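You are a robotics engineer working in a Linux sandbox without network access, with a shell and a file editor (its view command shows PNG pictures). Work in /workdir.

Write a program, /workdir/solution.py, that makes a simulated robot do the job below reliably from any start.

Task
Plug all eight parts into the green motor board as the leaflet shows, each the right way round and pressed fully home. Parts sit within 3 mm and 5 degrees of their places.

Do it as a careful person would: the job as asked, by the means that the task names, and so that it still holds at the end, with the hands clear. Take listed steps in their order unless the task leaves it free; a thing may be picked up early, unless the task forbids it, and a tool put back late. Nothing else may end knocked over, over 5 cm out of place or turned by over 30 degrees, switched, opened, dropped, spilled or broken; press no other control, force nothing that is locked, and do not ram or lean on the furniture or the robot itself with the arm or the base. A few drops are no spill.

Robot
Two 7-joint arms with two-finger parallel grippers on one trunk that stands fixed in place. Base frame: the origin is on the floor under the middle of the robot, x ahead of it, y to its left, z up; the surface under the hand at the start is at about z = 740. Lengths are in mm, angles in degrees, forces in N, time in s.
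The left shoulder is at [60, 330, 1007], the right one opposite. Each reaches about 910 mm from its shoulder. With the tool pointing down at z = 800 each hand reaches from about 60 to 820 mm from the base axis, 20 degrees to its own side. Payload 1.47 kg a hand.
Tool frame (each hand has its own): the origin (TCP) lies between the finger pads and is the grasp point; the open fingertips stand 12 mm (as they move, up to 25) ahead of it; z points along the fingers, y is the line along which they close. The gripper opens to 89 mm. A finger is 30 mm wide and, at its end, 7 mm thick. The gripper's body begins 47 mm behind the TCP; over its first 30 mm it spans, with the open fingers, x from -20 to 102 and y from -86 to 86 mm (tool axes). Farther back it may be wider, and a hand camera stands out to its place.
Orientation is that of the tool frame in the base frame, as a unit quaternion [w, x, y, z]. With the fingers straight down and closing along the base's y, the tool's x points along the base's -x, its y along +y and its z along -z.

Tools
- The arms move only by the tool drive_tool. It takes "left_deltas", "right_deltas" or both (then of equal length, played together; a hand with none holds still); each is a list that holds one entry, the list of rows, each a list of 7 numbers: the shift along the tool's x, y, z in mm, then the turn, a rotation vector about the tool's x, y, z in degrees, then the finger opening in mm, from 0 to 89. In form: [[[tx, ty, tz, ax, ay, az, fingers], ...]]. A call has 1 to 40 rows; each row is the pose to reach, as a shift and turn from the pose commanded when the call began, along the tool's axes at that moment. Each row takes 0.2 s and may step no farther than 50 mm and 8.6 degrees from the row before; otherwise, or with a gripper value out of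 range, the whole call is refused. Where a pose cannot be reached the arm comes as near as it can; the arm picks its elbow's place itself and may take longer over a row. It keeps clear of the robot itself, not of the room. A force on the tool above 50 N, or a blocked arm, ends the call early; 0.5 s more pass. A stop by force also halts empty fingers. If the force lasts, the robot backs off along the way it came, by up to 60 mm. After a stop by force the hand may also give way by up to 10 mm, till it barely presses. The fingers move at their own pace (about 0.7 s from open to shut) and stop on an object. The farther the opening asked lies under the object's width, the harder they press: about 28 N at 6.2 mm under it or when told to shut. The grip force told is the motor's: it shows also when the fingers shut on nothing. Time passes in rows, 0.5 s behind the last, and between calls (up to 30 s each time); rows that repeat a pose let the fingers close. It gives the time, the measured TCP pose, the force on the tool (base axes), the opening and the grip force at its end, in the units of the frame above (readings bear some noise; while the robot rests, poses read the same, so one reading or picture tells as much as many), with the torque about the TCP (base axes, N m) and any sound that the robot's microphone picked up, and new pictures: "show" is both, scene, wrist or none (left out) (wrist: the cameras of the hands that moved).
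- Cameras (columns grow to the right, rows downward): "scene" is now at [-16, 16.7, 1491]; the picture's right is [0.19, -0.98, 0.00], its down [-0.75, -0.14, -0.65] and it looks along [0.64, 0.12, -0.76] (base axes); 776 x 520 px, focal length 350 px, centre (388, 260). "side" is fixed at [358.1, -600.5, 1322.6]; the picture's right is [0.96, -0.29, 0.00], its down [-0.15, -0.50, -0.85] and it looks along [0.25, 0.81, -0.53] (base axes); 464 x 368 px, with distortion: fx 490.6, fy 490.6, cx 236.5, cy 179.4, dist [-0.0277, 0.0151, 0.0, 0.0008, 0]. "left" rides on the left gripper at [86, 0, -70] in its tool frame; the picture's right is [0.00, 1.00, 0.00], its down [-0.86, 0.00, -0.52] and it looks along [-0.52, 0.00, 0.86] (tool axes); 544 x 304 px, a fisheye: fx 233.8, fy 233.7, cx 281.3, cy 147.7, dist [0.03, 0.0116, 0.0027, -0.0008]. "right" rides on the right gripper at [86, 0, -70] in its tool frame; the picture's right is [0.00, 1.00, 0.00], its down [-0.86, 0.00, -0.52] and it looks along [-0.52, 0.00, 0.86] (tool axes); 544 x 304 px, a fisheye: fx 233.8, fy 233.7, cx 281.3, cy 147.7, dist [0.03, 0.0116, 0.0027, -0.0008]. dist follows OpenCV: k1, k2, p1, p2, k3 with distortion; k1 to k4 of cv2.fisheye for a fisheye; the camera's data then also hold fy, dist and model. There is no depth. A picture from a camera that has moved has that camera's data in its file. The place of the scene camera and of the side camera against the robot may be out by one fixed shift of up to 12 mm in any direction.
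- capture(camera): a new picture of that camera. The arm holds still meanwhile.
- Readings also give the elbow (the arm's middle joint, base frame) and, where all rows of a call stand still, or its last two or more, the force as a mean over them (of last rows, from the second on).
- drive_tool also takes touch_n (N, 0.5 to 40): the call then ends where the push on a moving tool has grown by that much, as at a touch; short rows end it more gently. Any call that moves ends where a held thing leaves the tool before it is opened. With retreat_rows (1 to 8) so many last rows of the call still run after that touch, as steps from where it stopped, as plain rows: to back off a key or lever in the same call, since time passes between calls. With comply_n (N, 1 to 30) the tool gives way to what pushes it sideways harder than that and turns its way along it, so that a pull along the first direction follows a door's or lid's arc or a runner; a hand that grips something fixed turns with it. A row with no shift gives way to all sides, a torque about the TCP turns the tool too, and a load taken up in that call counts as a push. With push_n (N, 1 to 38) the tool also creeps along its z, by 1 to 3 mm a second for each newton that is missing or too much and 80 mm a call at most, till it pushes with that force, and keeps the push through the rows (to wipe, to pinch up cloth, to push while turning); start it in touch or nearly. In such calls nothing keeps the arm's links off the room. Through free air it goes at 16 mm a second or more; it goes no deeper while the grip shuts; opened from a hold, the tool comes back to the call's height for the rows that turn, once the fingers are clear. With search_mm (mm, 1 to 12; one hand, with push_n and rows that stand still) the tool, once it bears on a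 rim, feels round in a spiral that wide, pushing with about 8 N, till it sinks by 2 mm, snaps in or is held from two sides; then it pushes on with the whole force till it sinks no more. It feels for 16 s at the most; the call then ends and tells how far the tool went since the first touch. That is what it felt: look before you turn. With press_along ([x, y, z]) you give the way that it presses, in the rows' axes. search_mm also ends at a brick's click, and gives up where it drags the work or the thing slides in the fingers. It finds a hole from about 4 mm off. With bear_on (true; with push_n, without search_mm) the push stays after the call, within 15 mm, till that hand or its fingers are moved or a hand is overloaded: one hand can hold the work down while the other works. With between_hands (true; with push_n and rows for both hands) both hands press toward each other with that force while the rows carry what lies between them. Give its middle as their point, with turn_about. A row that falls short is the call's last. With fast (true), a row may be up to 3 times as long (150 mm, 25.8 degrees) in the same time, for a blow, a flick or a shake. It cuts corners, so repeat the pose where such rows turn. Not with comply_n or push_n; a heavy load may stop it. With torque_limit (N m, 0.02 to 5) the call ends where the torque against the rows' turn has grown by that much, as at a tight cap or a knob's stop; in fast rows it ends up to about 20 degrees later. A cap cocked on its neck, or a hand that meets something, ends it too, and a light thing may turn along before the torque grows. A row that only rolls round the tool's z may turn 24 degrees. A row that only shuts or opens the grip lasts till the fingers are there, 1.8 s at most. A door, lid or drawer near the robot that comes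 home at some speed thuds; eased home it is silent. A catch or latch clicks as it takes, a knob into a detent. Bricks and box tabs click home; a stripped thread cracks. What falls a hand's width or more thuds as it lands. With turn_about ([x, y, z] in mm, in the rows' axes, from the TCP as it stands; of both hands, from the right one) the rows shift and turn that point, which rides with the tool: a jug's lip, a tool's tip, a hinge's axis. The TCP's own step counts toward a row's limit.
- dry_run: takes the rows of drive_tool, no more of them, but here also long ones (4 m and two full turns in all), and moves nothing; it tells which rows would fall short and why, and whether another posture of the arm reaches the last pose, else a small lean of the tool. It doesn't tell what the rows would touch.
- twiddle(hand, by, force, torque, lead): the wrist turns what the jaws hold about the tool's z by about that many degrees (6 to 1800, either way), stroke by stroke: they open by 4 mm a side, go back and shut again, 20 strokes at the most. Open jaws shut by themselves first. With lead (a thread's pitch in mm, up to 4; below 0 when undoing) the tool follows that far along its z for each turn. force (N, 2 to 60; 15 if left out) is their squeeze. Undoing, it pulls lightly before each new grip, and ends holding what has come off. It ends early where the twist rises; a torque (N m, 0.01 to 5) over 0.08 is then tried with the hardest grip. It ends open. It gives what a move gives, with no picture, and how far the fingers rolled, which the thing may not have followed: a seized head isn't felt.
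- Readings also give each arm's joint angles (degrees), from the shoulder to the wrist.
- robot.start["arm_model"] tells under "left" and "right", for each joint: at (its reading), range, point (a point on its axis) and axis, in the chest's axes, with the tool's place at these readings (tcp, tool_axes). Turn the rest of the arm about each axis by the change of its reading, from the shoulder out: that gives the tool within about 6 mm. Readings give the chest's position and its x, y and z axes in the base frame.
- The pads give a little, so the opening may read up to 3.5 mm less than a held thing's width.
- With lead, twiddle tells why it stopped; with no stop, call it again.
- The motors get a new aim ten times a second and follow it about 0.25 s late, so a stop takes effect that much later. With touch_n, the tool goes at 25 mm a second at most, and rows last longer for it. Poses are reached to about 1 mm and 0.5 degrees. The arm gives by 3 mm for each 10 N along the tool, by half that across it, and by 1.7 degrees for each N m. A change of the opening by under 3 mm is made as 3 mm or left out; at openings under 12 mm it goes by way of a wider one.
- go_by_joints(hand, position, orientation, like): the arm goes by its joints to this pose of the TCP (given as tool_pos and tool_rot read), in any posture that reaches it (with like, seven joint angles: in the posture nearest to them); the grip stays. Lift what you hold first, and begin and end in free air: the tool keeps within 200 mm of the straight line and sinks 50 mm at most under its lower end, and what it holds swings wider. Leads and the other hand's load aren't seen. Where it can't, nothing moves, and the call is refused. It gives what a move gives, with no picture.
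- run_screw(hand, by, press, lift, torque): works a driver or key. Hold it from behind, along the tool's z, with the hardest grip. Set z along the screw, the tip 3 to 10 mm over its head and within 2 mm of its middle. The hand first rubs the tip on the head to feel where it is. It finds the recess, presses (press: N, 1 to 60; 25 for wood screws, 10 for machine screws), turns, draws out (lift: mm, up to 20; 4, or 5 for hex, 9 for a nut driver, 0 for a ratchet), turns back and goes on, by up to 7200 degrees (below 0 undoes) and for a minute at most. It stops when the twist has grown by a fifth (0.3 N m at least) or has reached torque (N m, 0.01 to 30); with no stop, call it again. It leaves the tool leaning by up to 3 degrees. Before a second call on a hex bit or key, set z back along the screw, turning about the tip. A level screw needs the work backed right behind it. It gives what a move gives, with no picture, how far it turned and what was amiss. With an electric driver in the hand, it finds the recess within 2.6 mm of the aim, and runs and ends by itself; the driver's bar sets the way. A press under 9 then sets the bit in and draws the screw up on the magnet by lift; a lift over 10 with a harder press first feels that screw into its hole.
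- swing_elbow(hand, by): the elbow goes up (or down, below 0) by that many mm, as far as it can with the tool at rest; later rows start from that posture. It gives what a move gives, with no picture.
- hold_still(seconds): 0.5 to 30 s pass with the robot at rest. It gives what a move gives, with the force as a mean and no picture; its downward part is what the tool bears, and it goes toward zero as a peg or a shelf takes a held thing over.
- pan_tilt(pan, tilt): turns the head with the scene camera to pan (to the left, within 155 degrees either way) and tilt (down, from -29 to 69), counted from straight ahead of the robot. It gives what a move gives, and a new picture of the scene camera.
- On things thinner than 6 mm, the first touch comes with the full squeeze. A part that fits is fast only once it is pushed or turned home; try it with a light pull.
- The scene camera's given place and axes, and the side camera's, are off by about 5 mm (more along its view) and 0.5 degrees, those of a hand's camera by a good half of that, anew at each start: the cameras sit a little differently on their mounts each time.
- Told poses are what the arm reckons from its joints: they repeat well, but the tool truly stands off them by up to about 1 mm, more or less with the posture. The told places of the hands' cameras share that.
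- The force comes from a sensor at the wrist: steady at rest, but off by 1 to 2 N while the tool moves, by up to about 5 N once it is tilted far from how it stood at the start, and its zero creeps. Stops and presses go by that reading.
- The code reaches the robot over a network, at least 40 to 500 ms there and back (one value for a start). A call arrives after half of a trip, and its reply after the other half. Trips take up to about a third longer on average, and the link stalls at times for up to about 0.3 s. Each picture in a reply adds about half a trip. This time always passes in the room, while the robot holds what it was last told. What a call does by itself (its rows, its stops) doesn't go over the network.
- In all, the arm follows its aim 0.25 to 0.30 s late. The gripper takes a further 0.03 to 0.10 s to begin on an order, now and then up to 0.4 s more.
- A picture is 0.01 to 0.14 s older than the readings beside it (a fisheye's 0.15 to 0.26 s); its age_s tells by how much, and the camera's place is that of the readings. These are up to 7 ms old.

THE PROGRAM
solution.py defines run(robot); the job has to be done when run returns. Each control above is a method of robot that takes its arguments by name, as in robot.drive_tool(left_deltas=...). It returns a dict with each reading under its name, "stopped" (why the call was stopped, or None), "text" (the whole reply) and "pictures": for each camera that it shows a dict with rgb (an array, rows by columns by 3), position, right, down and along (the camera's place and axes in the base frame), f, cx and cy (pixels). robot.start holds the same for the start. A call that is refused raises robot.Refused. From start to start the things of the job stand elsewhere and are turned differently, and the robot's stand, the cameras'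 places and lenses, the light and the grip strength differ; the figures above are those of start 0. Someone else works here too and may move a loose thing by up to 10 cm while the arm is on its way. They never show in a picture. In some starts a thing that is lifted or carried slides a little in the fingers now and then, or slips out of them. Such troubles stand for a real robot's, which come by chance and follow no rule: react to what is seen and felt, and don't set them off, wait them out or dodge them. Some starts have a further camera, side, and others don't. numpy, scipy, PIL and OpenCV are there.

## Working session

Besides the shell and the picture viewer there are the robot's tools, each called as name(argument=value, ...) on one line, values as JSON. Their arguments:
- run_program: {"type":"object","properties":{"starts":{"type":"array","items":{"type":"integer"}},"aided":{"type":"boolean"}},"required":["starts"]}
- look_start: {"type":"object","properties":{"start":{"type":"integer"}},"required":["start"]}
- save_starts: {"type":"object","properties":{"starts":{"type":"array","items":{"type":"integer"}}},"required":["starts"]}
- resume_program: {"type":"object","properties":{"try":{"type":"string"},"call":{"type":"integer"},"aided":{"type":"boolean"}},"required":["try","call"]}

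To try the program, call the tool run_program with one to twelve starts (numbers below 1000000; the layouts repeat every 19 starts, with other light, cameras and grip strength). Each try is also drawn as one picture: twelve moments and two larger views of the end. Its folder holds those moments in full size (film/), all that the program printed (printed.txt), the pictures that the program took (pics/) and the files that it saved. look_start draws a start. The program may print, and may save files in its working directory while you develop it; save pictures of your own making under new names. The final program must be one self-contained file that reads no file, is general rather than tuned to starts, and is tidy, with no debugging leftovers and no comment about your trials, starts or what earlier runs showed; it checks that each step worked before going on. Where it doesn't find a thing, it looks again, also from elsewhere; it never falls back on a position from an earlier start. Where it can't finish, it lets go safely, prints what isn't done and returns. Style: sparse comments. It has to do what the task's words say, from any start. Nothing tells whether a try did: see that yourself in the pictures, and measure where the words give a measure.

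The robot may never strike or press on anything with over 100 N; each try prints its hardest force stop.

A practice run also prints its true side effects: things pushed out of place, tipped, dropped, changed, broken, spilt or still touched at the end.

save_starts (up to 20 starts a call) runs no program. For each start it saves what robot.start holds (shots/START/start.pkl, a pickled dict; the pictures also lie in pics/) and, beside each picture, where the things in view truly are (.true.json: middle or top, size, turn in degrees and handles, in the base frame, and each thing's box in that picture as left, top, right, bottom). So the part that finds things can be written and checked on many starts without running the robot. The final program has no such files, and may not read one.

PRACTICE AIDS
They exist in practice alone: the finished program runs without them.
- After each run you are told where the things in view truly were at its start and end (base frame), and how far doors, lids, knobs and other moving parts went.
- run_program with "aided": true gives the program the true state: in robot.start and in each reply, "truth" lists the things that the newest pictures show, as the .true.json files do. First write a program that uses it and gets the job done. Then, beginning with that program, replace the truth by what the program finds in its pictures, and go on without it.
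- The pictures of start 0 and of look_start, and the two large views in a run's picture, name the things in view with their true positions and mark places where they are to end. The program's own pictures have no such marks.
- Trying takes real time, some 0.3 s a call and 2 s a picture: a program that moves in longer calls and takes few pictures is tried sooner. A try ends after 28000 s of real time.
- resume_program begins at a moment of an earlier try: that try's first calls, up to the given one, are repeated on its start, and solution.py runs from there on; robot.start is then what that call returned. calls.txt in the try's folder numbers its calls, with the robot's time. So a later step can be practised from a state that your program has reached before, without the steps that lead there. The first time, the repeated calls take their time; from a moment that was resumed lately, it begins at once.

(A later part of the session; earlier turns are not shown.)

```bash
cd /workdir; cat src/00_head.py src/10_solid.py src/15_models.py src/20_view.py
```

```text
"""Plugs the eight parts into the motor board in the leaflet's order.

Lengths are in mm and angles in degrees; poses are 4 x 4 matrices.
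"""
import collections
import functools
import itertools
import operator

import cv2
import numpy as np
from scipy.spatial import ConvexHull
from scipy.spatial.transform import Rotation

X, Y, Z = np.eye(3)
inv = np.linalg.inv
first = operator.itemgetter(0)


def note(*args):
    pass


class Trouble(Exception):
    """A step didn't work."""


# ---------------------------------------------------------------- geometry

def pose(p=(0, 0, 0), R=None):
    T = np.eye(4)
    T[:3, 3] = p
    if R is not None:
        T[:3, :3] = R
    return T


def shift(x=0., y=0., z=0.):
    return pose((x, y, z))


def turn(axis, degrees):
    return pose(R=cv2.Rodrigues(np.radians(degrees) * np.asarray(axis, float))[0])


def step(d):
    """The pose for a shift d[:3] and a rotation vector d[3:]."""
    return pose(d[:3], cv2.Rodrigues(np.radians(d[3:6]))[0])


def unstep(T):
    return np.r_[T[:3, 3], Rotation.from_matrix(T[:3, :3]).as_rotvec(degrees=True)]


def apply(T, points):
    return np.asarray(points, float) @ T[:3, :3].T + T[:3, 3]


def norm(v):
    return np.linalg.norm(v, axis=-1)


def unit(v):
    return v / (norm(v)[..., None] + 1e-12)


def wrap(a):
    return (a + 180) % 360 - 180


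def heading(v):
    return np.degrees(np.arctan2(v[1], v[0]))


def angle(a, b):
    return np.degrees(np.arccos(np.clip(unit(a) @ unit(b), -1, 1)))


def gap(A, B):
    """Distance and angle between two poses."""
    d = unstep(inv(A) @ B)
    return norm(d[:3]), norm(d[3:])


def close(A, B, distance, degrees=np.inf):
    far, turned = gap(A, B)
    return far < distance and turned < degrees


def blend(A, B, t):
    return A @ step(t * unstep(inv(A) @ B))


def raised(T, dz):
    return shift(z=dz) @ T


def aim(p, azimuth, lean=0.):
    """A tool pose with its camera side toward azimuth, and raised by lean."""
    return pose(p) @ turn(Z, azimuth) @ turn(Y, -lean) @ turn(X, 180)


# ---------------------------------------------------------------- solids

class Prism:
    """An upright convex block. Thin ones are drawn, but hide nothing."""

    def __init__(self, outline, z0, z1, colour, thin=False):
        self.outline, self.z0, self.z1 = np.array(outline, float), z0, z1
        self.colour, self.thin = colour, thin
        along = unit(np.roll(self.outline, -1, 0) - self.outline)
        sides = np.c_[along[:, 1], -along[:, 0], np.zeros(len(along))]
        self.normals = np.r_[sides, [Z, -Z]]
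        self.offsets = np.r_[(sides[:, :2] * self.outline).sum(1), z1, -z0]
        self.corners = np.array([[x, y, z] for z in (z0, z1) for x, y in self.outline])
        self.lo, self.hi = self.corners.min(0), self.corners.max(0)

    def moved(self, x, y, z):
        return Prism(self.outline + (x, y), self.z0 + z, self.z1 + z, self.colour, self.thin)

    def outside(self, points):
        """How far points lie outside (below 0: inside)."""
        return (points @ self.normals.T - self.offsets).max(-1)

    def hides(self, points, eye, margin):
        ray = eye - points
        rate = ray @ self.normals.T
        room = self.offsets + margin - points @ self.normals.T
        t = room / np.where(np.abs(rate) < 1e-9, 1e-9, rate)
        enter = np.where(rate < -1e-9, t, 0).max(1)
        leave = np.where(rate >= -1e-9, t, 1).min(1)
        return np.maximum(enter, 0) < np.minimum(leave, 1)

    def edges(self):
        """Ends, the two faces' normals, and each face's width across the edge."""
        n, high = len(self.outline), self.z1 - self.z0
        for i in range(n):
            a, b, side = self.outline[i], self.outline[(i + 1) % n], self.normals[i]
            across = np.ptp(self.outline @ side[:2])
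            yield np.r_[a, self.z1], np.r_[b, self.z1], side, Z, high, across
            yield np.r_[a, self.z0], np.r_[b, self.z0], side, -Z, high, across
            yield (np.r_[a, self.z0], np.r_[a, self.z1], side, self.normals[(i - 1) % n],
                   norm(b - a), norm(a - self.outline[i - 1]))


def cloud(prisms, pitch):
    """Points over the prisms' faces and edges."""
    points = []
    for p in prisms:
        axes = [np.linspace(a, b, int(np.ceil((b - a) / pitch)) + 1) for a, b in zip(p.lo, p.hi)]
        grid = np.stack(np.meshgrid(*axes), -1).reshape(-1, 3)
        depth = -p.outside(grid)
        points += [p.corners, grid[(depth > -1e-6) & (depth < pitch * .7)]]
    return np.concatenate(points)


def box(x, y, w, d, z0, z1, colour='black', thin=False):
    return Prism([(x + i * w / 2, y + j * d / 2) for i, j in ((-1, -1), (1, -1), (1, 1), (-1, 1))],
                 z0, z1, colour, thin)


def drum(x, y, r, z0, z1, colour='black', thin=False):
    a = np.arange(20) * np.pi / 10
    return Prism(np.c_[x + r * np.cos(a), y + r * np.sin(a)], z0, z1, colour, thin)


def hidden(prisms, points, eye, margin):
    out = np.zeros(len(points), bool)
    for p in prisms:
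        if not p.thin:
            out |= p.hides(points, eye, margin)
    return out


class Shape:
    """Prisms, sampled along their edges."""

    def __init__(self, prisms, pitch=1.):
        self.prisms = prisms
        rows = []
        for p in prisms:
            for a, b, n1, n2, w1, w2 in p.edges():
                length = norm(b - a)
                inset = .8 if len(p.outline) == 4 or a[2] != b[2] else .3
                if length > 2 * inset + .3:
                    n = max(1, round((length - 2 * inset) / pitch))
                    for t in inset + (np.arange(n) + .5) / n * (length - 2 * inset):
                        rows.append(np.r_[a + unit(b - a) * t, unit(b - a), n1, n2, w1, w2])
        rows = np.array(rows)
        self.at, self.along, self.n1, self.n2 = (rows[:, i:i + 3] for i in (0, 3, 6, 9))
        self.w1, self.w2 = rows[:, 12], rows[:, 13]

    def outline(self, eye):
        """Edge samples seen from eye, and how wide (in radians) the narrower face beside them looks."""
        ray = eye - self.at
        c1, c2 = (unit(ray) * self.n1).sum(1), (unit(ray) * self.n2).sum(1)
        rim = c1 * c2 < 0
        crease = (c1 > 0) & (c2 > 0) & ((self.n1 * self.n2).sum(1) < .5)
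        width = np.where(rim, np.inf, np.minimum(c1 * self.w1, c2 * self.w2) / norm(ray))
        i = np.flatnonzero(rim | crease)
        i = i[~hidden(self.prisms, self.at[i], eye, -.05)]
        return i, width[i]



# ---------------------------------------------------------------- the things

TABLE = 740.
HEADER, PIN = 8.4, 6.


def resting_poses(prisms, centre, order):
    """The ways a part can lie on the level z = 0, with its centre over the origin."""
    planes = ConvexHull(np.concatenate([p.corners for p in prisms])).equations
    found, poses = [], []
    for *n, offset in sorted(planes.tolist(), key=lambda e: e[2]):
        n = np.array(n)
        high = -offset - n @ centre
        twin = (np.r_[norm(n[:2]), 0, n[2]], n, n * (-1, -1, 1))[order]
        topples = (planes @ np.r_[centre + high * n, 1]).max() > 1e-6
        if not topples and all(min(angle(n, m), angle(twin, m)) > 15 for m in found):
            found += [n, twin]
            poses.append(shift(z=high) @ turn(unit(np.cross(n, -Z) + 1e-9 * X), angle(n, -Z)) @ pose(-centre))
    return poses


class Kind:
    """A part; its frame lies at the middle of its foot, turned as on the board.

    handles: (prism, closing axis, merit); order: its symmetry about z (0 if round); seat: the foot's height
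    over the board when home; travel: how far it goes in; split: the height at which two hands share it;
    lead: how far it goes in freely; thrust: what a grip passes on without slipping; crown: where to press,
    with the fingers open by straddle.
    """

    def __init__(self, name, prisms, handles, order=2, seat=HEADER - PIN, travel=PIN, split=13., lead=0.,
                 thrust=26., crown=None, straddle=0.):
        self.name, self.prisms, self.order, self.thrust = name, prisms, order, thrust
        self.seat, self.travel, self.split, self.lead, self.straddle = seat, travel, split, lead, straddle
        self.handles = [(prisms[h] if isinstance(h, int) else h, axis, merit) for h, axis, merit in handles]
        self.spins = [turn(Z, a) for a in range(0, 360, (20, 360, 180)[order])]
        self.colours = list(dict.fromkeys(p.colour for p in prisms))
        self.shape = Shape([p for p in prisms if not p.thin])
        self.crown = np.array(crown or (0, 0, max(p.z1 for p in prisms)), float)
        self.middle = np.average([(p.lo + p.hi) / 2 for p in prisms], 0, [(p.hi - p.lo).prod() for p in prisms])
        self.rests = resting_poses(prisms, self.middle, order)
        self.cloud = cloud(prisms, 1.5)
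        self.radius = norm(self.cloud - self.middle).max()


def pins(x, y, w, d, high=PIN):
    return [box(k * x, k * y, w, d, 0, high, 'pin', True) for k in (-1, 1)]


CPU = Kind('processor module', [
    box(0, 0, 47.8, 23.8, 8.5, 10, 'blue'), box(-18.5, 0, 12.8, 11.9, 10, 20.4, 'grey'),
    box(6, 0, 20, 15, 10, 12.4, 'grey'), *pins(0, 10.2, 39, .7, 8.5)],
    [(0, Y, 0), (0, X, -.2), (1, Y, 0), (1, X, 0)], 1, split=12.5, crown=(3, 0, 9), straddle=19.)
DRIVER = Kind('motor driver', [
    box(0, 0, 19.9, 29.9, 8.5, 10, 'purple'), box(0, -4, 12.9, 13.9, 10, 22.3, 'grey'),
    drum(0, 10, 4, 10, 17, 'yellow'), *pins(8.2, 0, .7, 18.5, 8.5)],
    [(1, X, 0), (0, X, -.5), (0, Y, -.5)], 1, split=13.5, crown=(0, -2, 22.3))
RELAY = Kind('relay', [
    box(0, 0, 21.6, 17.6, 7.6, 29.3, 'orange'), box(0, 0, 22, 18, 6, 7.6, 'pin'),
    box(0, 0, 21.6, 17.6, 5.9, 6, 'orange', True), *pins(7, 0, .7, 11)], [(0, X, 0), (0, Y, 0)], split=18.)
FUSE = Kind('fuse', [
    box(0, 0, 4.8, 18.4, 6, 19, 'red'), box(0, 0, 5.6, 18.8, 19, 20.5, 'red'),
    box(0, -4.6, .8, 5.2, 0, 6, 'pin'), box(0, 4.6, .8, 5.2, 0, 6, 'pin')],
    [(box(0, 0, 4.8, 18.4, 6, 20.5), Y, 0), (box(0, 0, 4.8, 18.4, 6, 20.5), X, -.9),
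     (box(0, 0, .8, 14, 0, 20.5), Z, -1)], split=12.8, crown=(0, 0, 19.3))
PLUG = Kind('terminal plug', [
    box(0, 0, 14.8, 21.8, 6.1, 20.5, 'green'), box(0, 0, 2.6, 18, 20.4, 20.5, 'grey', True), *pins(4, 0, .7, 16)],
    [(0, X, 0), (0, Y, 0)], split=12.8)
KNOB = Kind('speed knob', [drum(0, 0, 9.1, 0, 16), drum(0, 0, 6.8, 16, 16.6, 'grey')],
            [(box(0, 0, 4, 18, 0, 16), Y, 0)], 0, seat=8.4, travel=10., split=7.5, lead=10., thrust=17.)
KINDS = [CPU, DRIVER, RELAY, FUSE, PLUG, KNOB]


class Socket:
    """A part's place on the board, with the size of its printed outline and what takes the part."""

    def __init__(self, kind, x, y, outline, fittings):
        self.kind, self.outline, self.pose = kind, outline, shift(x, y, kind.seat)
        self.fittings = [p.moved(x, y, 0) for p in fittings]
        self.part = [p.moved(x, y, kind.seat) for p in kind.prisms if not p.thin]


def headers(x, y, w, d):
    return [box(k * x, k * y, w, d, 0, HEADER) for k in (-1, 1)]


# In the leaflet's order.
SOCKETS = [Socket(CPU, -46, -24, (51.6, 27.6), headers(0, 10.2, 42.4, 4.05)),
           *(Socket(DRIVER, x, 25, (23.6, 33.6), headers(8.2, 0, 4.05, 22.1)) for x in (-58, -16, 26)),
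           Socket(RELAY, 42, -24, (25.6, 21.6), headers(7, 0, 4.05, 14.5)),
           Socket(FUSE, 73, -24, (9.6, 22.6), [box(0, 0, 4.05, 17.1, 0, HEADER)]),
           Socket(PLUG, 66, 25, (18.6, 25.6), headers(4, 0, 4.05, 19.6)),
           Socket(KNOB, 6, -24, (21.6, 21.6), [box(0, 0, 12, 12, 0, 8), drum(0, 0, 3, 8, 18.4, 'grey')])]


def printed_lines():
    rows = []
    for socket, k in itertools.product(SOCKETS, (-.5, .5)):
        (x, y), (w, d) = socket.pose[:2, 3], socket.outline
        rows += [(x + k * w, y + t, 0, *Y) for t in np.arange(2 - d / 2, d / 2 - 1.9, 1.5)]
        rows += [(x + t, y + k * d, 0, *X) for t in np.arange(2 - w / 2, w / 2 - 1.9, 1.5)]
    return np.hsplit(np.array(rows), 2)


def tip_reach(opening):
    """How far the fingertips stand ahead of the TCP."""
    return np.sqrt(55 ** 2 - ((opening - 17) / 2) ** 2) - 29.3


def fingers(opening, short=.8):
    t, w = tip_reach(opening), opening / 2
    return [p for k in (-1, 1) for p in (
        box(0, k * (w + 3.5), 30, 7, t - 40, t - short), box(0, k * (w + 9.5), 17, 5, t - 40, t - 5),
        box(0, k * (w + 12), 30, 22, t - 75, t - 38))]


PALM = box(0, 0, 42, 110, -90, -47)
HAND = [box(0, 0, 46, 150, -100, -47), box(62, 0, 90, 60, -110, -47), drum(0, 0, 50, -200, -90)]
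HAND_CLOUD = cloud(HAND, 12)


def in_sight(view, points, others=(), margin=.6):
    """Which of these points (base frame) neither the gripper nor the (prisms, pose) pairs hide."""
    eye, ok = view.eye[:3, 3], view.shows(view.pixels(points))
    for prisms, T in [(fingers(view.opening) + [PALM], view.tool), *others]:
        back = inv(T)
        ok[ok] = ~hidden(prisms, apply(back, points[ok]), apply(back, eye), margin)
    return ok

# ---------------------------------------------------------------- pictures

CAMERA = pose((86, 0, -70), [[0, -.8562, -.5166], [1, 0, 0], [0, -.5166, .8562]])


class Camera:
    """A hand camera's correction: mount shift and turn, focal scale (%), centre shift."""
    USUAL = np.array([0, 0, 0, 0, -.1, 0, .2, -.7, -.2])
    SPREAD = np.array([4, 4, 6, .1, .1, .15, .05, .2, .2])

    def __init__(self, error=USUAL):
        self.white = np.array([1.02, 1.03, .95])
        self.correct(error)

    def correct(self, error):
        self.error, self.mount = error, CAMERA @ step(error[:6])


# hue range, then saturation range, with the table's colour taken as grey
COLOURS = {'red': (-7, 10, .52, 1), 'orange': (11, 32, .47, 1), 'yellow': (36, 62, .5, 1),
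           'green': (95, 140, .28, .64), 'board': (131, 165, .28, 1), 'blue': (205, 242, .22, 1),
           'purple': (250, 328, .1, 1), 'foam': (-26, 20, .24, .54), 'wood': (15, 50, .24, .7),
           'grey': (0, 360, 0, .2)}


class View:
    """A hand camera's picture, with the tool's pose and opening when it was taken."""

    def __init__(self, picture, tool, opening, camera):
        self.data, self.tool, self.opening, self.camera = picture, tool, opening, camera
        self.rgb = np.ascontiguousarray(picture['rgb'])
        self.soft = cv2.GaussianBlur(self.rgb.astype(np.float32), (0, 0), .6)
        self.far = self.eye[2, 3] > TABLE + 215

    @property
    def eye(self):
        return self.tool @ self.camera.mount

    def masks(self):
        hue, sat, value = cv2.split(cv2.cvtColor((self.soft / self.camera.white).astype(np.float32), cv2.COLOR_RGB2HSV))
        value /= np.median(value[(sat < .15) & (value > 50)])
        masks = {name: ((hue - a) % 360 <= b - a) & (sat >= s0) & (sat <= s1) & (value > .2)
                 for name, (a, b, s0, s1) in COLOURS.items()}
        masks['black'] = (value < .62) & (sat < .35) & ~masks['board'] & ~masks['green'] | (value < .22)
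        masks['board'] &= (hue > 135) | (value < .6)
        masks['grey'] &= (value > .3) & ~masks['purple']
        masks['foam'] &= ((value > .4) | (sat > .35)) & ~masks['orange']
        masks['black'] &= ~masks['foam'] & ~(masks['purple'] & (sat > .2))
        detail = norm(self.soft - cv2.GaussianBlur(self.soft, (0, 0), 1.6)) / norm(self.soft + 20)
        gold = self.soft[..., 1] / self.camera.white[1] > 1.08 * self.soft[..., 2] / self.camera.white[2]
        halo = cv2.dilate(np.uint8(masks['orange']), np.ones((3, 3))) > 0
        masks['pin'] = gold & (cv2.blur(detail, (3, 3)) > .015) & (hue < 65) & ~halo
        return masks

    def clear(self):
        """Where the picture shows more than the gripper and the lens's rim."""
        rows, columns = np.indices(self.rgb.shape[:2])
        blind = np.uint8(~self.shows(np.dstack([columns, rows]), 1))
        self.paint(blind, fingers(self.opening), self.tool, 1)
        blind[round(self.pixels(apply(self.tool, (17, 0, tip_reach(self.opening) - 36)))[1]):] = 1
        return cv2.dilate(blind, np.ones((5, 5))) == 0

    def bearings(self):
        return self.rays(np.dstack(np.indices(self.rgb.shape[:2])[::-1]))

    def on_level(self, z):
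        """Where each pixel's ray meets that level."""
        eye = self.eye[:3, 3]
        return eye + self.bearings * ((z - eye[2]) / np.minimum(self.bearings[..., 2:], -1e-3))

    def paint(self, canvas, prisms, T, ink, corner=(0, 0)):
        """Draws the prisms from far to near; ink may be a dict by colour."""
        back = inv(self.eye) @ T
        eye = inv(back)[:3, 3]
        for p in sorted(prisms, key=lambda p: -abs((p.z0 + p.z1) / 2 - eye[2])):
            uv = self.project(apply(back, p.corners)) - corner
            cv2.fillConvexPoly(canvas, cv2.convexHull(np.int32(uv * 16 + .5)),
                               ink[p.colour] if isinstance(ink, dict) else ink, cv2.LINE_8, 4)

    def lens(self, error=None):
        e, d = self.camera.error if error is None else error, self.data
        return np.array([d['f'], d['fy']]) * (1 + e[6] / 100), np.array([d['cx'], d['cy']]) + e[7:9]

    def bend(self, t):
        k, s = self.data['dist'], t * t
        return t * (1 + s * (k[0] + s * (k[1] + s * (k[2] + s * k[3]))))

    def project(self, p, error=None):
        """Pixels of points given in the camera's frame."""
        f, centre = self.lens(error)
        r = np.hypot(p[..., 0], p[..., 1]) + 1e-9
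        return centre + f * p[..., :2] * (self.bend(np.arctan2(r, p[..., 2])) / r)[..., None]

    def pixels(self, points):
        return self.project(apply(inv(self.eye), points))

    def rays(self, pixels):
        f, centre = self.lens()
        m = (np.asarray(pixels, float) - centre) / f
        t = r = norm(m)
        for _ in range(6):
            t = t - (self.bend(t) - r) / 1.1
        d = np.concatenate([unit(m) * np.sin(t)[..., None], np.cos(t)[..., None]], -1)
        return d @ self.eye[:3, :3].T

    def shows(self, uv, border=5):
        h, w = self.rgb.shape[:2]
        return ((uv[..., 1] > border) & (uv[..., 1] < h - 1 - border) & (uv[..., 0] < w - 1 - border)
                & (norm(uv - self.lens()[1]) < 262 - border))


def sample(image, uv, how=cv2.INTER_LINEAR):
    uv = uv.astype(np.float32)
    return cv2.remap(image, uv[..., 0], uv[..., 1], how, borderMode=cv2.BORDER_REPLICATE)


def find_marks(view, T, at, along, span, lines=False):
    """Searches across modelled edges (or bright lines) of a thing at T in the camera's frame.

    Gives the points found, their pixels, the normals there and their contrast.
    """
    uv = view.project(apply(T, at))
    tangent = unit(view.project(apply(T, at + .2 * along)) - uv)
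    normal = np.c_[-tangent[:, 1], tangent[:, 0]]
    if not len(at):
        return at, uv, normal, np.zeros(0)
    reach = 7 if lines else 2
    s = np.arange(-round(span * 3) - reach - 1, round(span * 3) + reach + 2) / 3
    grid = uv[:, None] + normal[:, None] * s[:, None]
    profile = sum(sample(view.soft, grid + tangent[:, None] * k, cv2.INTER_CUBIC) for k in (-1, 0, 1)) / 3
    before, here, after = profile[:, :-2 * reach], profile[:, reach:-reach], profile[:, 2 * reach:]
    if lines:
        response = (here - (before + after) / 2)[..., ::2].mean(2)
        strength = np.minimum(here - before, here - after)[..., ::2].mean(2)
        strength = np.where(strength > .55 * response, strength, 0)
    else:
        response = strength = norm(after - before)
    s = s[reach + 1:-reach - 1]
    left, mid, right = response[:, :-2], response[:, 1:-1], response[:, 2:]
    peaks = np.where((mid >= left) & (mid > right), strength[:, 1:-1], 0)
    j = (np.maximum(peaks, 0) ** .5 * np.exp(-(s / span) ** 2)).argmax(1)
    i = np.arange(len(j))
    offset = s[j] + np.clip((left - right)[i, j] / np.minimum((left - 2 * mid + right)[i, j], -1e-6), -1, 1) / 6
    return at, uv + normal * offset[:, None], normal, peaks[i, j] * view.shows(uv)


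def settle(x, spread, misses, scale, start=None, noise=.3):
    """One robust Gauss-Newton step; x is held toward start by spread."""
    r = misses(x)
    J = np.stack([(misses(x + 1e-3 * e) - r) * 1e3 for e in np.eye(len(x))], 1)
    prior, pull = np.diag(np.asarray(spread, float) ** -2), x - (0 if start is None else start)
    d = np.zeros(len(x))
    for _ in range(6):
        w = 1 / (1 + ((r + J @ d) / scale) ** 2) ** 2 / noise ** 2
        H = J.T @ (J * w[:, None]) + prior
        d = -np.linalg.solve(H, J.T @ (w * r) + prior @ pull)
    return x + d


def miss(view, T, marks, error=None):
    at, uv, normal = marks[:3]
    return ((view.project(apply(T, at), error) - uv) * normal).sum(1)


def strong(marks, least):
    return tuple(m[marks[3] > least] for m in marks)
```

```bash
cd /workdir; cat src/30_track.py src/32_calibrate.py src/35_search.py src/40_scene.py
```

```text
# ---------------------------------------------------------------- fitting models to pictures

LINE_AT, LINE_ALONG = printed_lines()


def edge_marks(shape, view, T, span, others=(), margin=.6):
    i, width = shape.outline(apply(inv(T), view.eye[:3, 3]))
    i = i[width * view.data['f'] > 3.5]
    i = i[in_sight(view, apply(T, shape.at[i]), others, margin)]
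    return find_marks(view, inv(view.eye) @ T, shape.at[i], shape.along[i], span)


def line_marks(view, T, span, others):
    i = in_sight(view, apply(T, LINE_AT), others)
    return find_marks(view, inv(view.eye) @ T, LINE_AT[i], LINE_ALONG[i], span, lines=True)


class Fit:
    """A pose refined on marks(view, pose, span); it may move by spread in the given frame."""

    def __init__(self, marks, views, T, frame, spread, spans, least=8):
        x, rest = np.zeros(6), inv(frame) @ T
        eyes = [inv(v.eye) @ frame for v in views]

        def misses(x):
            moved = step(x) @ rest
            return np.concatenate([miss(v, e @ moved, m) for v, e, m in zip(views, eyes, good)])

        for span in spans:
            found = [marks(v, frame @ step(x) @ rest, span) for v in views]
            good = [strong(m, least) for m in found]
            x = settle(x, spread, misses, span * .6)
        self.pose, self.moved = frame @ step(x) @ rest, x
        self.count, self.sought = int((np.abs(misses(x)) < .8).sum()), sum(len(m[0]) for m in found)
        self.support = self.count / max(1, self.sought)


def fit_part(kind, views, T, spread, others=(), axes=None, spans=(5, 3, 2, 1.5), margin=.6):
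    return Fit(lambda v, T, span: edge_marks(kind.shape, v, T, span, others, margin),
               views, T, pose(apply(T, kind.middle), axes), spread, spans)


def finger_edges(opening):
    t, w, rows = tip_reach(opening), opening / 2, []
    for k in (-1, 1):
        rows += [(15.85, k * (w + 6.95), t - s, *Z) for s in np.arange(3, 14, 1.5)]
        rows += [(15.85, k * (w + s), t - 2.54, *Y) for s in (3.4, 4, 4.6, 5.2)]
        rows += [(s, k * (w + .2), t - 1.22, *X) for s in range(-12, 11, 3)]
        rows += [(-14.43, k * (w + .2), t - s, *Z) for s in range(5, 30, 3)]
    return np.hsplit(np.array(rows), 2)


def calibrate(camera, views):
    """Finds the camera's place from the fingers' outlines over the bare table; gives the share that fits."""
    def misses(x):
        return np.concatenate([miss(v, inv(CAMERA @ step(x[:6])), m, x) for v, m in zip(views, good)])

    table = np.median(views[0].rgb[60:200, 200:360].reshape(-1, 3), 0)
    camera.white = table / table.mean()
    camera.correct(Camera.USUAL)
    for span in (12, 8, 5, 3, 2, 1.5):
        found = [find_marks(v, inv(camera.mount), *finger_edges(v.opening), span) for v in views]
        good = [strong(m, 15) for m in found]
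        camera.correct(settle(camera.error, Camera.SPREAD, misses, span / 2, Camera.USUAL))
    return (np.abs(misses(camera.error)) < .8).sum() / sum(len(m[0]) for m in found)


# ---------------------------------------------------------------- finding things

REGION = box(510, 90, 860, 940, 0, 1000)


def find_slabs(view, slabs):
    """The likeliest poses of a slab that lies on a wider one, but for a half turn."""
    cell, yaws, scores, foot = 3., range(0, 180, 2), 0, TABLE - slabs[0].z0
    grid = np.dstack(np.meshgrid(*(np.arange(a, b, cell) for a, b in zip(REGION.lo[:2], REGION.hi[:2])), [foot]))
    patch = np.dstack([*(np.indices((91, 91))[::-1] - 45) * cell, np.zeros((91, 91))])
    wide, top = (np.float32([(np.abs(apply(turn(Z, -a), patch)) < (s.hi - s.lo) / 2).all(-1) for a in yaws])
                 for s in slabs)
    for slab, shapes in zip(slabs, (wide - top, top)):
        uv = view.pixels(grid + slab.z1 * Z)
        votes = sample(np.float32(view.masks[slab.colour] & view.clear), uv) * view.shows(uv)
        shares = np.array([cv2.filter2D(votes, -1, s / s.sum(), borderType=cv2.BORDER_CONSTANT) for s in shapes])
        scores = scores + np.log(np.abs(shares) + .02)
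    for _ in range(3):
        k, i, j = np.unravel_index(scores.argmax(), scores.shape)
        if scores[k, i, j] > -3.5:
            yield pose(grid[i, j]) @ turn(Z, yaws[k])
        scores[:, norm(grid - grid[i, j]) < 100] = -np.inf


class Thing:
    def __init__(self, kind, T, trust=1.):
        self.kind, self.pose, self.trust = kind, T, trust

    @property
    def middle(self):
        return apply(self.pose, self.kind.middle)

    @property
    def solid(self):
        return self.kind.prisms, self.pose

    @property
    def lowest(self):
        return apply(self.pose, self.kind.cloud)[:, 2].min()

    def distance(self, point):
        return min(p.outside(apply(inv(self.pose), point)) for p in self.kind.prisms)


class Evidence:
    """For each pixel and colour, how much it speaks for a thing that the scene doesn't account for."""
    PAD = 130

    def __init__(self, view, slabs, solids):
        self.view, self.ink = view, {name: i for i, name in enumerate(view.masks, 1)}
        self.known, self.layers = np.zeros_like(view.clear), {}
        labels = np.full(view.clear.shape, self.ink['grey'], np.uint8)
        for slab, T in slabs:
            for z in (slab.z0, slab.z1):
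                p = apply(inv(T), view.on_level(T[2, 3] + z))[..., :2]
                labels[((p > slab.lo[:2]) & (p < slab.hi[:2])).all(-1)] = self.ink[slab.colour]
        self.expect(labels)
        self.account(solids)

    def expect(self, labels):
        for name, i in self.ink.items():
            self.known |= (cv2.dilate(np.uint8(labels == i), np.ones((3, 3))) > 0) & self.view.masks[name]
        self.layers = {}

    def account(self, solids):
        labels = np.zeros(self.known.shape, np.uint8)
        for prisms, T in sorted(solids, key=lambda s: s[1][2, 3]):
            self.view.paint(labels, [p for p in prisms if not p.thin], T, self.ink)
        self.expect(labels)

    def gains(self, kind):
        if kind not in self.layers:
            masks, clear = self.view.masks, self.view.clear
            layers = [np.where(masks[kind.colours[0]], .6, .9 * masks[c] - .3) if c == 'pin' else
                      1.3 * masks[c] - .3 - self.known for c in kind.colours]
            layers = np.float32(np.dstack(layers + [0 * clear] * (4 - len(layers))) * clear[..., None])
            self.layers[kind] = cv2.copyMakeBorder(layers, *[self.PAD] * 4, cv2.BORDER_CONSTANT)
        return self.layers[kind]

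    def match(self, kind, T, reach=0):
        """Gain and area (in mm2) of a thing at T, shifted in the picture by reach at most, and its bearing."""
        view, middle = self.view, apply(T, kind.middle)
        uv, scale = view.pixels(middle), norm(middle - view.eye[:3, 3]) / view.data['f']
        half, reach = int(kind.radius / scale * 1.3) + 2, int(reach / scale)
        if not view.shows(uv, -10) or half + reach > self.PAD - 12:
            return 0., 0., view.rays(uv)
        corner = np.int32(uv) - half
        drawn = np.zeros((2 * half, 2 * half, 4), np.float32)
        view.paint(drawn, kind.prisms, T, dict(zip(kind.colours, np.eye(4).tolist())), corner)
        (a, b), (c, d) = corner + self.PAD - reach, corner + self.PAD + 2 * half + reach
        window = self.gains(kind)[b:d, a:c]
        if reach:
            _, gain, _, at = cv2.minMaxLoc(cv2.matchTemplate(window, drawn, cv2.TM_CCORR))
            return gain * scale ** 2, 0., view.rays(uv + at - reach)
        return np.vdot(window, drawn) * scale ** 2, drawn[window != 0].sum() * scale ** 2, view.rays(uv)

    def blobs(self, kind, region=REGION, z=TABLE + 20):
        """Points on the level z where the kind's own colour shows unaccounted for, in patches of about its size."""
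        view = self.view
        points = view.on_level(z)
        mask = view.masks[kind.colours[0]] & ~self.known & view.clear
        mask = np.float32(cv2.morphologyEx(np.uint8(mask), cv2.MORPH_OPEN, np.ones((2, 2))))
        size = kind.radius * .45 * view.data['f'] / (view.eye[2, 3] - z) / 1.2
        weight = cv2.GaussianBlur(mask, (0, 0), size) - cv2.GaussianBlur(mask, (0, 0), 4 * size)
        weight[region.outside(points) > 0] = 0
        found = []
        while len(found) < 12 and weight.max() > .07:
            at = np.unravel_index(weight.argmax(), weight.shape)
            found.append(points[at])
            weight[norm(points - points[at]) < kind.radius * 1.5 + 4] = 0
        return found


def likeness(kind, evidence, T):
    """The summed gain, and its share of the most that it could be."""
    gain, area = np.sum([e.match(kind, T)[:2] for e in evidence], 0)
    return gain, gain / max(area, 60)


def recognise(kind, evidence, seed, level, others):
    """The likeliest thing of this kind near seed; level(point) gives the height of what it may lie on."""
    def refined(T, tilt):
        fit = fit_part(kind, [e.view for e in evidence], T, (4, 4, 4, tilt, tilt, 10), others, spans=(6, 4, 3, 2, 1.5))
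        gain, share = likeness(kind, evidence, fit.pose)
        thing = Thing(kind, fit.pose, share * (.5 + fit.support))
        likely = np.interp(thing.lowest - level(thing.middle), (-7, -3, 3, 7), (.5, 1, 1, .9))
        even = np.ptp([level(p) for p in apply(fit.pose, kind.prisms[0].corners[::1 + 4 * (kind is KNOB)])]) < 1
        return gain * (.5 + fit.support) * likely * (1.2 if tilt < 1 and even else 1), thing

    tried = []
    for rest in kind.rests:
        guesses = []
        for yaw in range(0, (1, 360, 180)[kind.order] if abs(rest[2, 2]) > .99 else 360, 15):
            T = shift(*seed[:2], level(seed)) @ turn(Z, yaw) @ rest
            A, b, total = np.diag([1e-3, 1e-3, .02]), np.zeros(3), 0
            for e in evidence:
                gain, _, ray = e.match(kind, T, max(9, kind.radius / 2))
                across = (np.eye(3) - np.outer(ray, ray)) * (gain > 0)
                A, b, total = A + across, b + across @ (e.view.eye[:3, 3] - apply(T, kind.middle)), total + gain
            T = pose(np.linalg.solve(A, b)) @ T
            guesses.append((total + likeness(kind, evidence, T)[0], T))
        peaks = [g for i, g in enumerate(guesses) if g[0] >= max(guesses[i - 1][0], guesses[(i + 1) % len(guesses)][0])]
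        tried += sorted(peaks, key=first, reverse=True)[:3]
    results = [refined(T, tilt) for total, T in sorted(tried, key=first, reverse=True)[:8] if total > 100
               for tilt in (.1, 10)]
    if results and len(evidence) > 1:
        best = max(results, key=first)[1]
        results += [refined(best.pose @ pose(kind.middle) @ turn(axis, degrees) @ pose(-kind.middle), tilt)
                    for axis in (X, Y, Z) for degrees in (-90, -9, 9, 90, 180)
                    for tilt in (10, .1)[:1 + (abs(degrees) > 45)]]
    return max(results, key=first, default=(0, None))[1]


# ---------------------------------------------------------------- the scene

class Ground:
    """Flat slabs with fittings on them; its frame lies on the top slab."""

    def __init__(self, slabs, fittings):
        self.slabs, self.fittings, self.pose = slabs, fittings, None
        self.shape = Shape(slabs, 3)

    def covers(self, point, margin=0.):
        return self.slabs[0].outside(np.r_[apply(inv(self.pose), point)[:2], self.slabs[0].z1]) <= margin

    def marks(self, view, T, span, others):
        return edge_marks(self.shape, view, T, span, [(self.fittings, T), *others])

    def fit(self, views, T, others, spans):
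        spread = (4, 4, .1, .02, .02, 2) if views[0].far else (4, 4, 2, .3, .3, 2)
        return Fit(functools.partial(self.marks, others=others), views, T, T, spread, spans, 6)

    def accept(self, fits):
        fit = max((f for f in fits if f.support > .3 and f.count > 35), key=lambda f: f.count, default=None)
        if fit:
            self.pose = fit.pose
        return bool(fit)

    def find(self, *views, others=()):
        """Searches pictures for it; from far off, it is taken to be near its last place and heading."""
        top, fits = self.slabs[-1], []
        for view in views:
            for guess, yaw in itertools.product(find_slabs(view, self.slabs), self.TURNS):
                T = guess @ turn(Z, yaw) @ shift(*-(top.lo + top.hi)[:2] / 2)
                if not view.far or self.pose is None or close(T, self.pose, 200, 180 / len(self.TURNS)):
                    fits.append(self.fit([view], T, others, (7, 7, 5, 3, 2, 1.5)))
        return self.accept(fits)

    def follow(self, views, others=()):
        """Tells whether the views show it at or near its place; None if they hardly show that place."""
        fit = self.fit(views, self.pose, others, (6, 4, 3, 2, 1.5))
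        return None if fit.sought < 80 else self.accept([fit])


class Tray(Ground):
    NAME, TURNS = 'tray', (0, 90, 180, 270)

    def __init__(self):
        super().__init__([box(0, 0, 170, 190, -12, -4, 'wood'), box(0, 7.5, 160, 165, -4, 0, 'foam')],
                         [box(0, 5, 8.5, 22.5, 0, 6)])


class Board(Ground):
    NAME, TURNS = 'board', (0, 180)

    def __init__(self):
        super().__init__([box(0, 0, 190, 130, -17.6, -11.6), box(0, 0, 169.9, 109.9, -1.6, 0, 'board')], [])
        self.fill([])

    def fill(self, sockets):
        self.filled = sockets
        self.fittings = [p for s in SOCKETS for p in s.fittings] + [p for s in sockets for p in s.part]

    def marks(self, view, T, span, others):
        if view.far and self.filled:
            return super().marks(view, T, span, others)
        lines = line_marks(view, T, span, [(self.fittings, T), *others])
        return lines if span < 2.5 else tuple(map(np.concatenate, zip(lines, super().marks(view, T, span, others))))


class Relief:
    """The heights round a point, grown by ever wider margins (sideways, upward)."""
    CELL, SIZE = .5, 440
    MARGINS, MERITS = ((.8, .5), (2, .5), (3.5, .5), (3.5, 2.5)), (-np.inf, -1, -.4, -.08, 0)

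    def __init__(self, solids, centre, bias=0.):
        self.corner = centre[:2] - self.CELL * self.SIZE / 2
        heights = np.full((self.SIZE, self.SIZE), TABLE, np.float32)
        for c in sorted((apply(T, p.corners) for prisms, T in solids for p in prisms), key=lambda c: c[:, 2].max()):
            cv2.fillConvexPoly(heights, cv2.convexHull(np.int32((c[:, :2] - self.corner) / self.CELL + .5)),
                               float(c[:, 2].max()))
        self.heights = np.array([
            cv2.dilate(heights, cv2.getStructuringElement(cv2.MORPH_ELLIPSE, (2 * round(side / self.CELL) + 1,) * 2))
            + up + bias for side, up in self.MARGINS])

    def room(self, tools, opening):
        """Merits for the room that the fingers have at tool poses that are turned alike."""
        points = finger_cloud(round(opening)) @ tools[0, :3, :3].T
        points = points[points[:, 2] + tools[:, 2, 3].min() < self.heights.max()] + tools[:, None, :3, 3]
        i, j = np.moveaxis(np.clip((points[..., :2] - self.corner) / self.CELL + .5, 0, self.SIZE - 1).astype(int), 2, 0)
        return np.take(self.MERITS, (self.heights[:, j, i] < points[..., 2]).all(2).sum(0))


@functools.cache
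def finger_cloud(opening):
    return cloud(fingers(opening, 0), 4)


class Scene:
    """What is known of the board, the tray, the leaflet and the loose parts."""

    def __init__(self):
        self.board, self.tray = self.grounds = Board(), Tray()
        self.leaflet, self.loose, self.hint, self.snapped = np.inf, [], None, False

    def slabs(self):
        return [(s, g.pose) for g in self.grounds for s in g.slabs]

    def solids(self, but=None):
        return [(g.fittings, g.pose) for g in self.grounds] + [t.solid for t in self.loose if t is not but]

    def level(self, point):
        return max([TABLE] + [T[2, 3] + s.z1 for s, T in self.slabs()
                              if s.outside(np.r_[apply(inv(T), point)[:2], s.z1 - .1]) < 0])

    def relief(self, centre, but=None, bias=0.):
        return Relief([([s], T) for s, T in self.slabs()] + self.solids(but), centre, bias)

    def around(self, thing):
        """The relief round a part, counted from its underside where it rests on a slab or the table."""
        bias = thing.lowest - self.level(thing.middle)
        return self.relief(thing.middle, thing, bias if bias < 3.5 else 0)

    def evidence(self, views):
        return [Evidence(v, self.slabs(), self.solids()) for v in views]

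    def find_leaflet(self, views):
        """Finds how far ahead the leaflet's foot is, from its pictures of the board."""
        points = np.concatenate([v.on_level(TABLE + 20)[cv2.erode(np.uint8(
            (v.masks['board'] | v.masks['green']) & v.clear), np.ones((4, 4))) > 0] for v in views])
        ahead = max(g.pose[0, 3] for g in self.grounds) + 100
        points = points[(norm(points - self.board.pose[:3, 3]) > 125) & (points[:, 0] > ahead)]
        self.leaflet = np.percentile(points[:, 0], .5) if len(points) > 200 else ahead + 50

    def clear(self, points, margin=20):
        """Whether the points keep off the leaflet, which leans back."""
        return (points[:, 0] - .5 * np.clip(points[:, 2] - TABLE - 20, 0, 250)).max() < self.leaflet - margin

    def update(self, views, centre, wanted):
        """Makes out the loose parts round centre; those of the wanted kind always anew."""
        region = drum(*centre[:2], 70, 0, 1000)
        before, self.loose = self.loose, []
        evidence = self.evidence(views)
        self.loose = [t for t in before if region.outside(t.middle) > 0
                      or t.kind is not wanted and likeness(t.kind, evidence, t.pose)[1] > .25]
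        for e in evidence:
            e.account([t.solid for t in self.loose])
        for kind in dict.fromkeys(s.kind for s in SOCKETS if s not in self.board.filled):
            seeds = np.reshape([b for e in evidence for b in e.blobs(kind, region)], (-1, 3))
            while len(seeds):
                group = norm(seeds - seeds[0]) < max(14, kind.radius)
                seed, seeds = seeds[group].mean(0), seeds[~group]
                if all(t.distance(seed) > 2 for t in self.loose):
                    thing = recognise(kind, evidence, seed, self.level, self.solids())
                    if thing and thing.trust > .3 and all(t.distance(thing.middle) > 1 for t in self.loose):
                        self.loose.append(thing)
                        for e in evidence:
                            e.account([thing.solid])

    def forget(self, kind, point, within=30):
        self.loose = [t for t in self.loose if t.kind is not kind or norm((t.middle - point)[:2]) > within]

    def parts(self, kind):
        return [t for t in self.loose if t.kind is kind]

    def closest(self, kind, point, within):
        things = [t for t in self.parts(kind) if norm((t.middle - point)[:2]) < within]
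        return min(things, key=lambda t: norm(t.middle - point), default=None)

    def misfit(self, socket, views):
        """How the part in a socket stands off its home (shift and turn); None if there is no part."""
        kind, home, filled = socket.kind, self.board.pose @ socket.pose, self.board.filled
        self.forget(kind, home[:3, 3])
        self.board.fill([s for s in filled if s is not socket])
        evidence, others = self.evidence(views), self.solids()
        self.board.fill(filled)
        results = []
        starts = [shift(z=k * kind.travel) for k in (0, .5, 1)]
        for start in starts + [starts[1] @ turn(axis, 11) for axis in (X, -X, Y, -Y)]:
            fit = fit_part(kind, views, home @ start, (1.5, 1.5, 3, 3, 3, 2), others)
            gain, share = likeness(kind, evidence, fit.pose)
            results.append((gain * (1 + fit.support), share * (.5 + fit.support), fit.pose))
        _, trust, T = max(results, key=first)
        T = pose(-kind.middle) @ inv(home) @ T @ pose(kind.middle)
        note('misfit', kind.name, unstep(T), trust)
        return unstep(T) * (1, 1, 1, 1, 1, kind.order > 0) if trust > .2 else None

    def free_spots(self):
        """Bare places on the table in front of the work, which both hands reach."""
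        spots = [np.array([x, y, TABLE]) for x in (420, 380, 340) for y in range(-120, 121, 40)]
        return [p for p in spots if all(norm((t.middle - p)[:2]) > 75 for t in self.loose)
                and not any(g.covers(p, 65) for g in self.grounds)]
```

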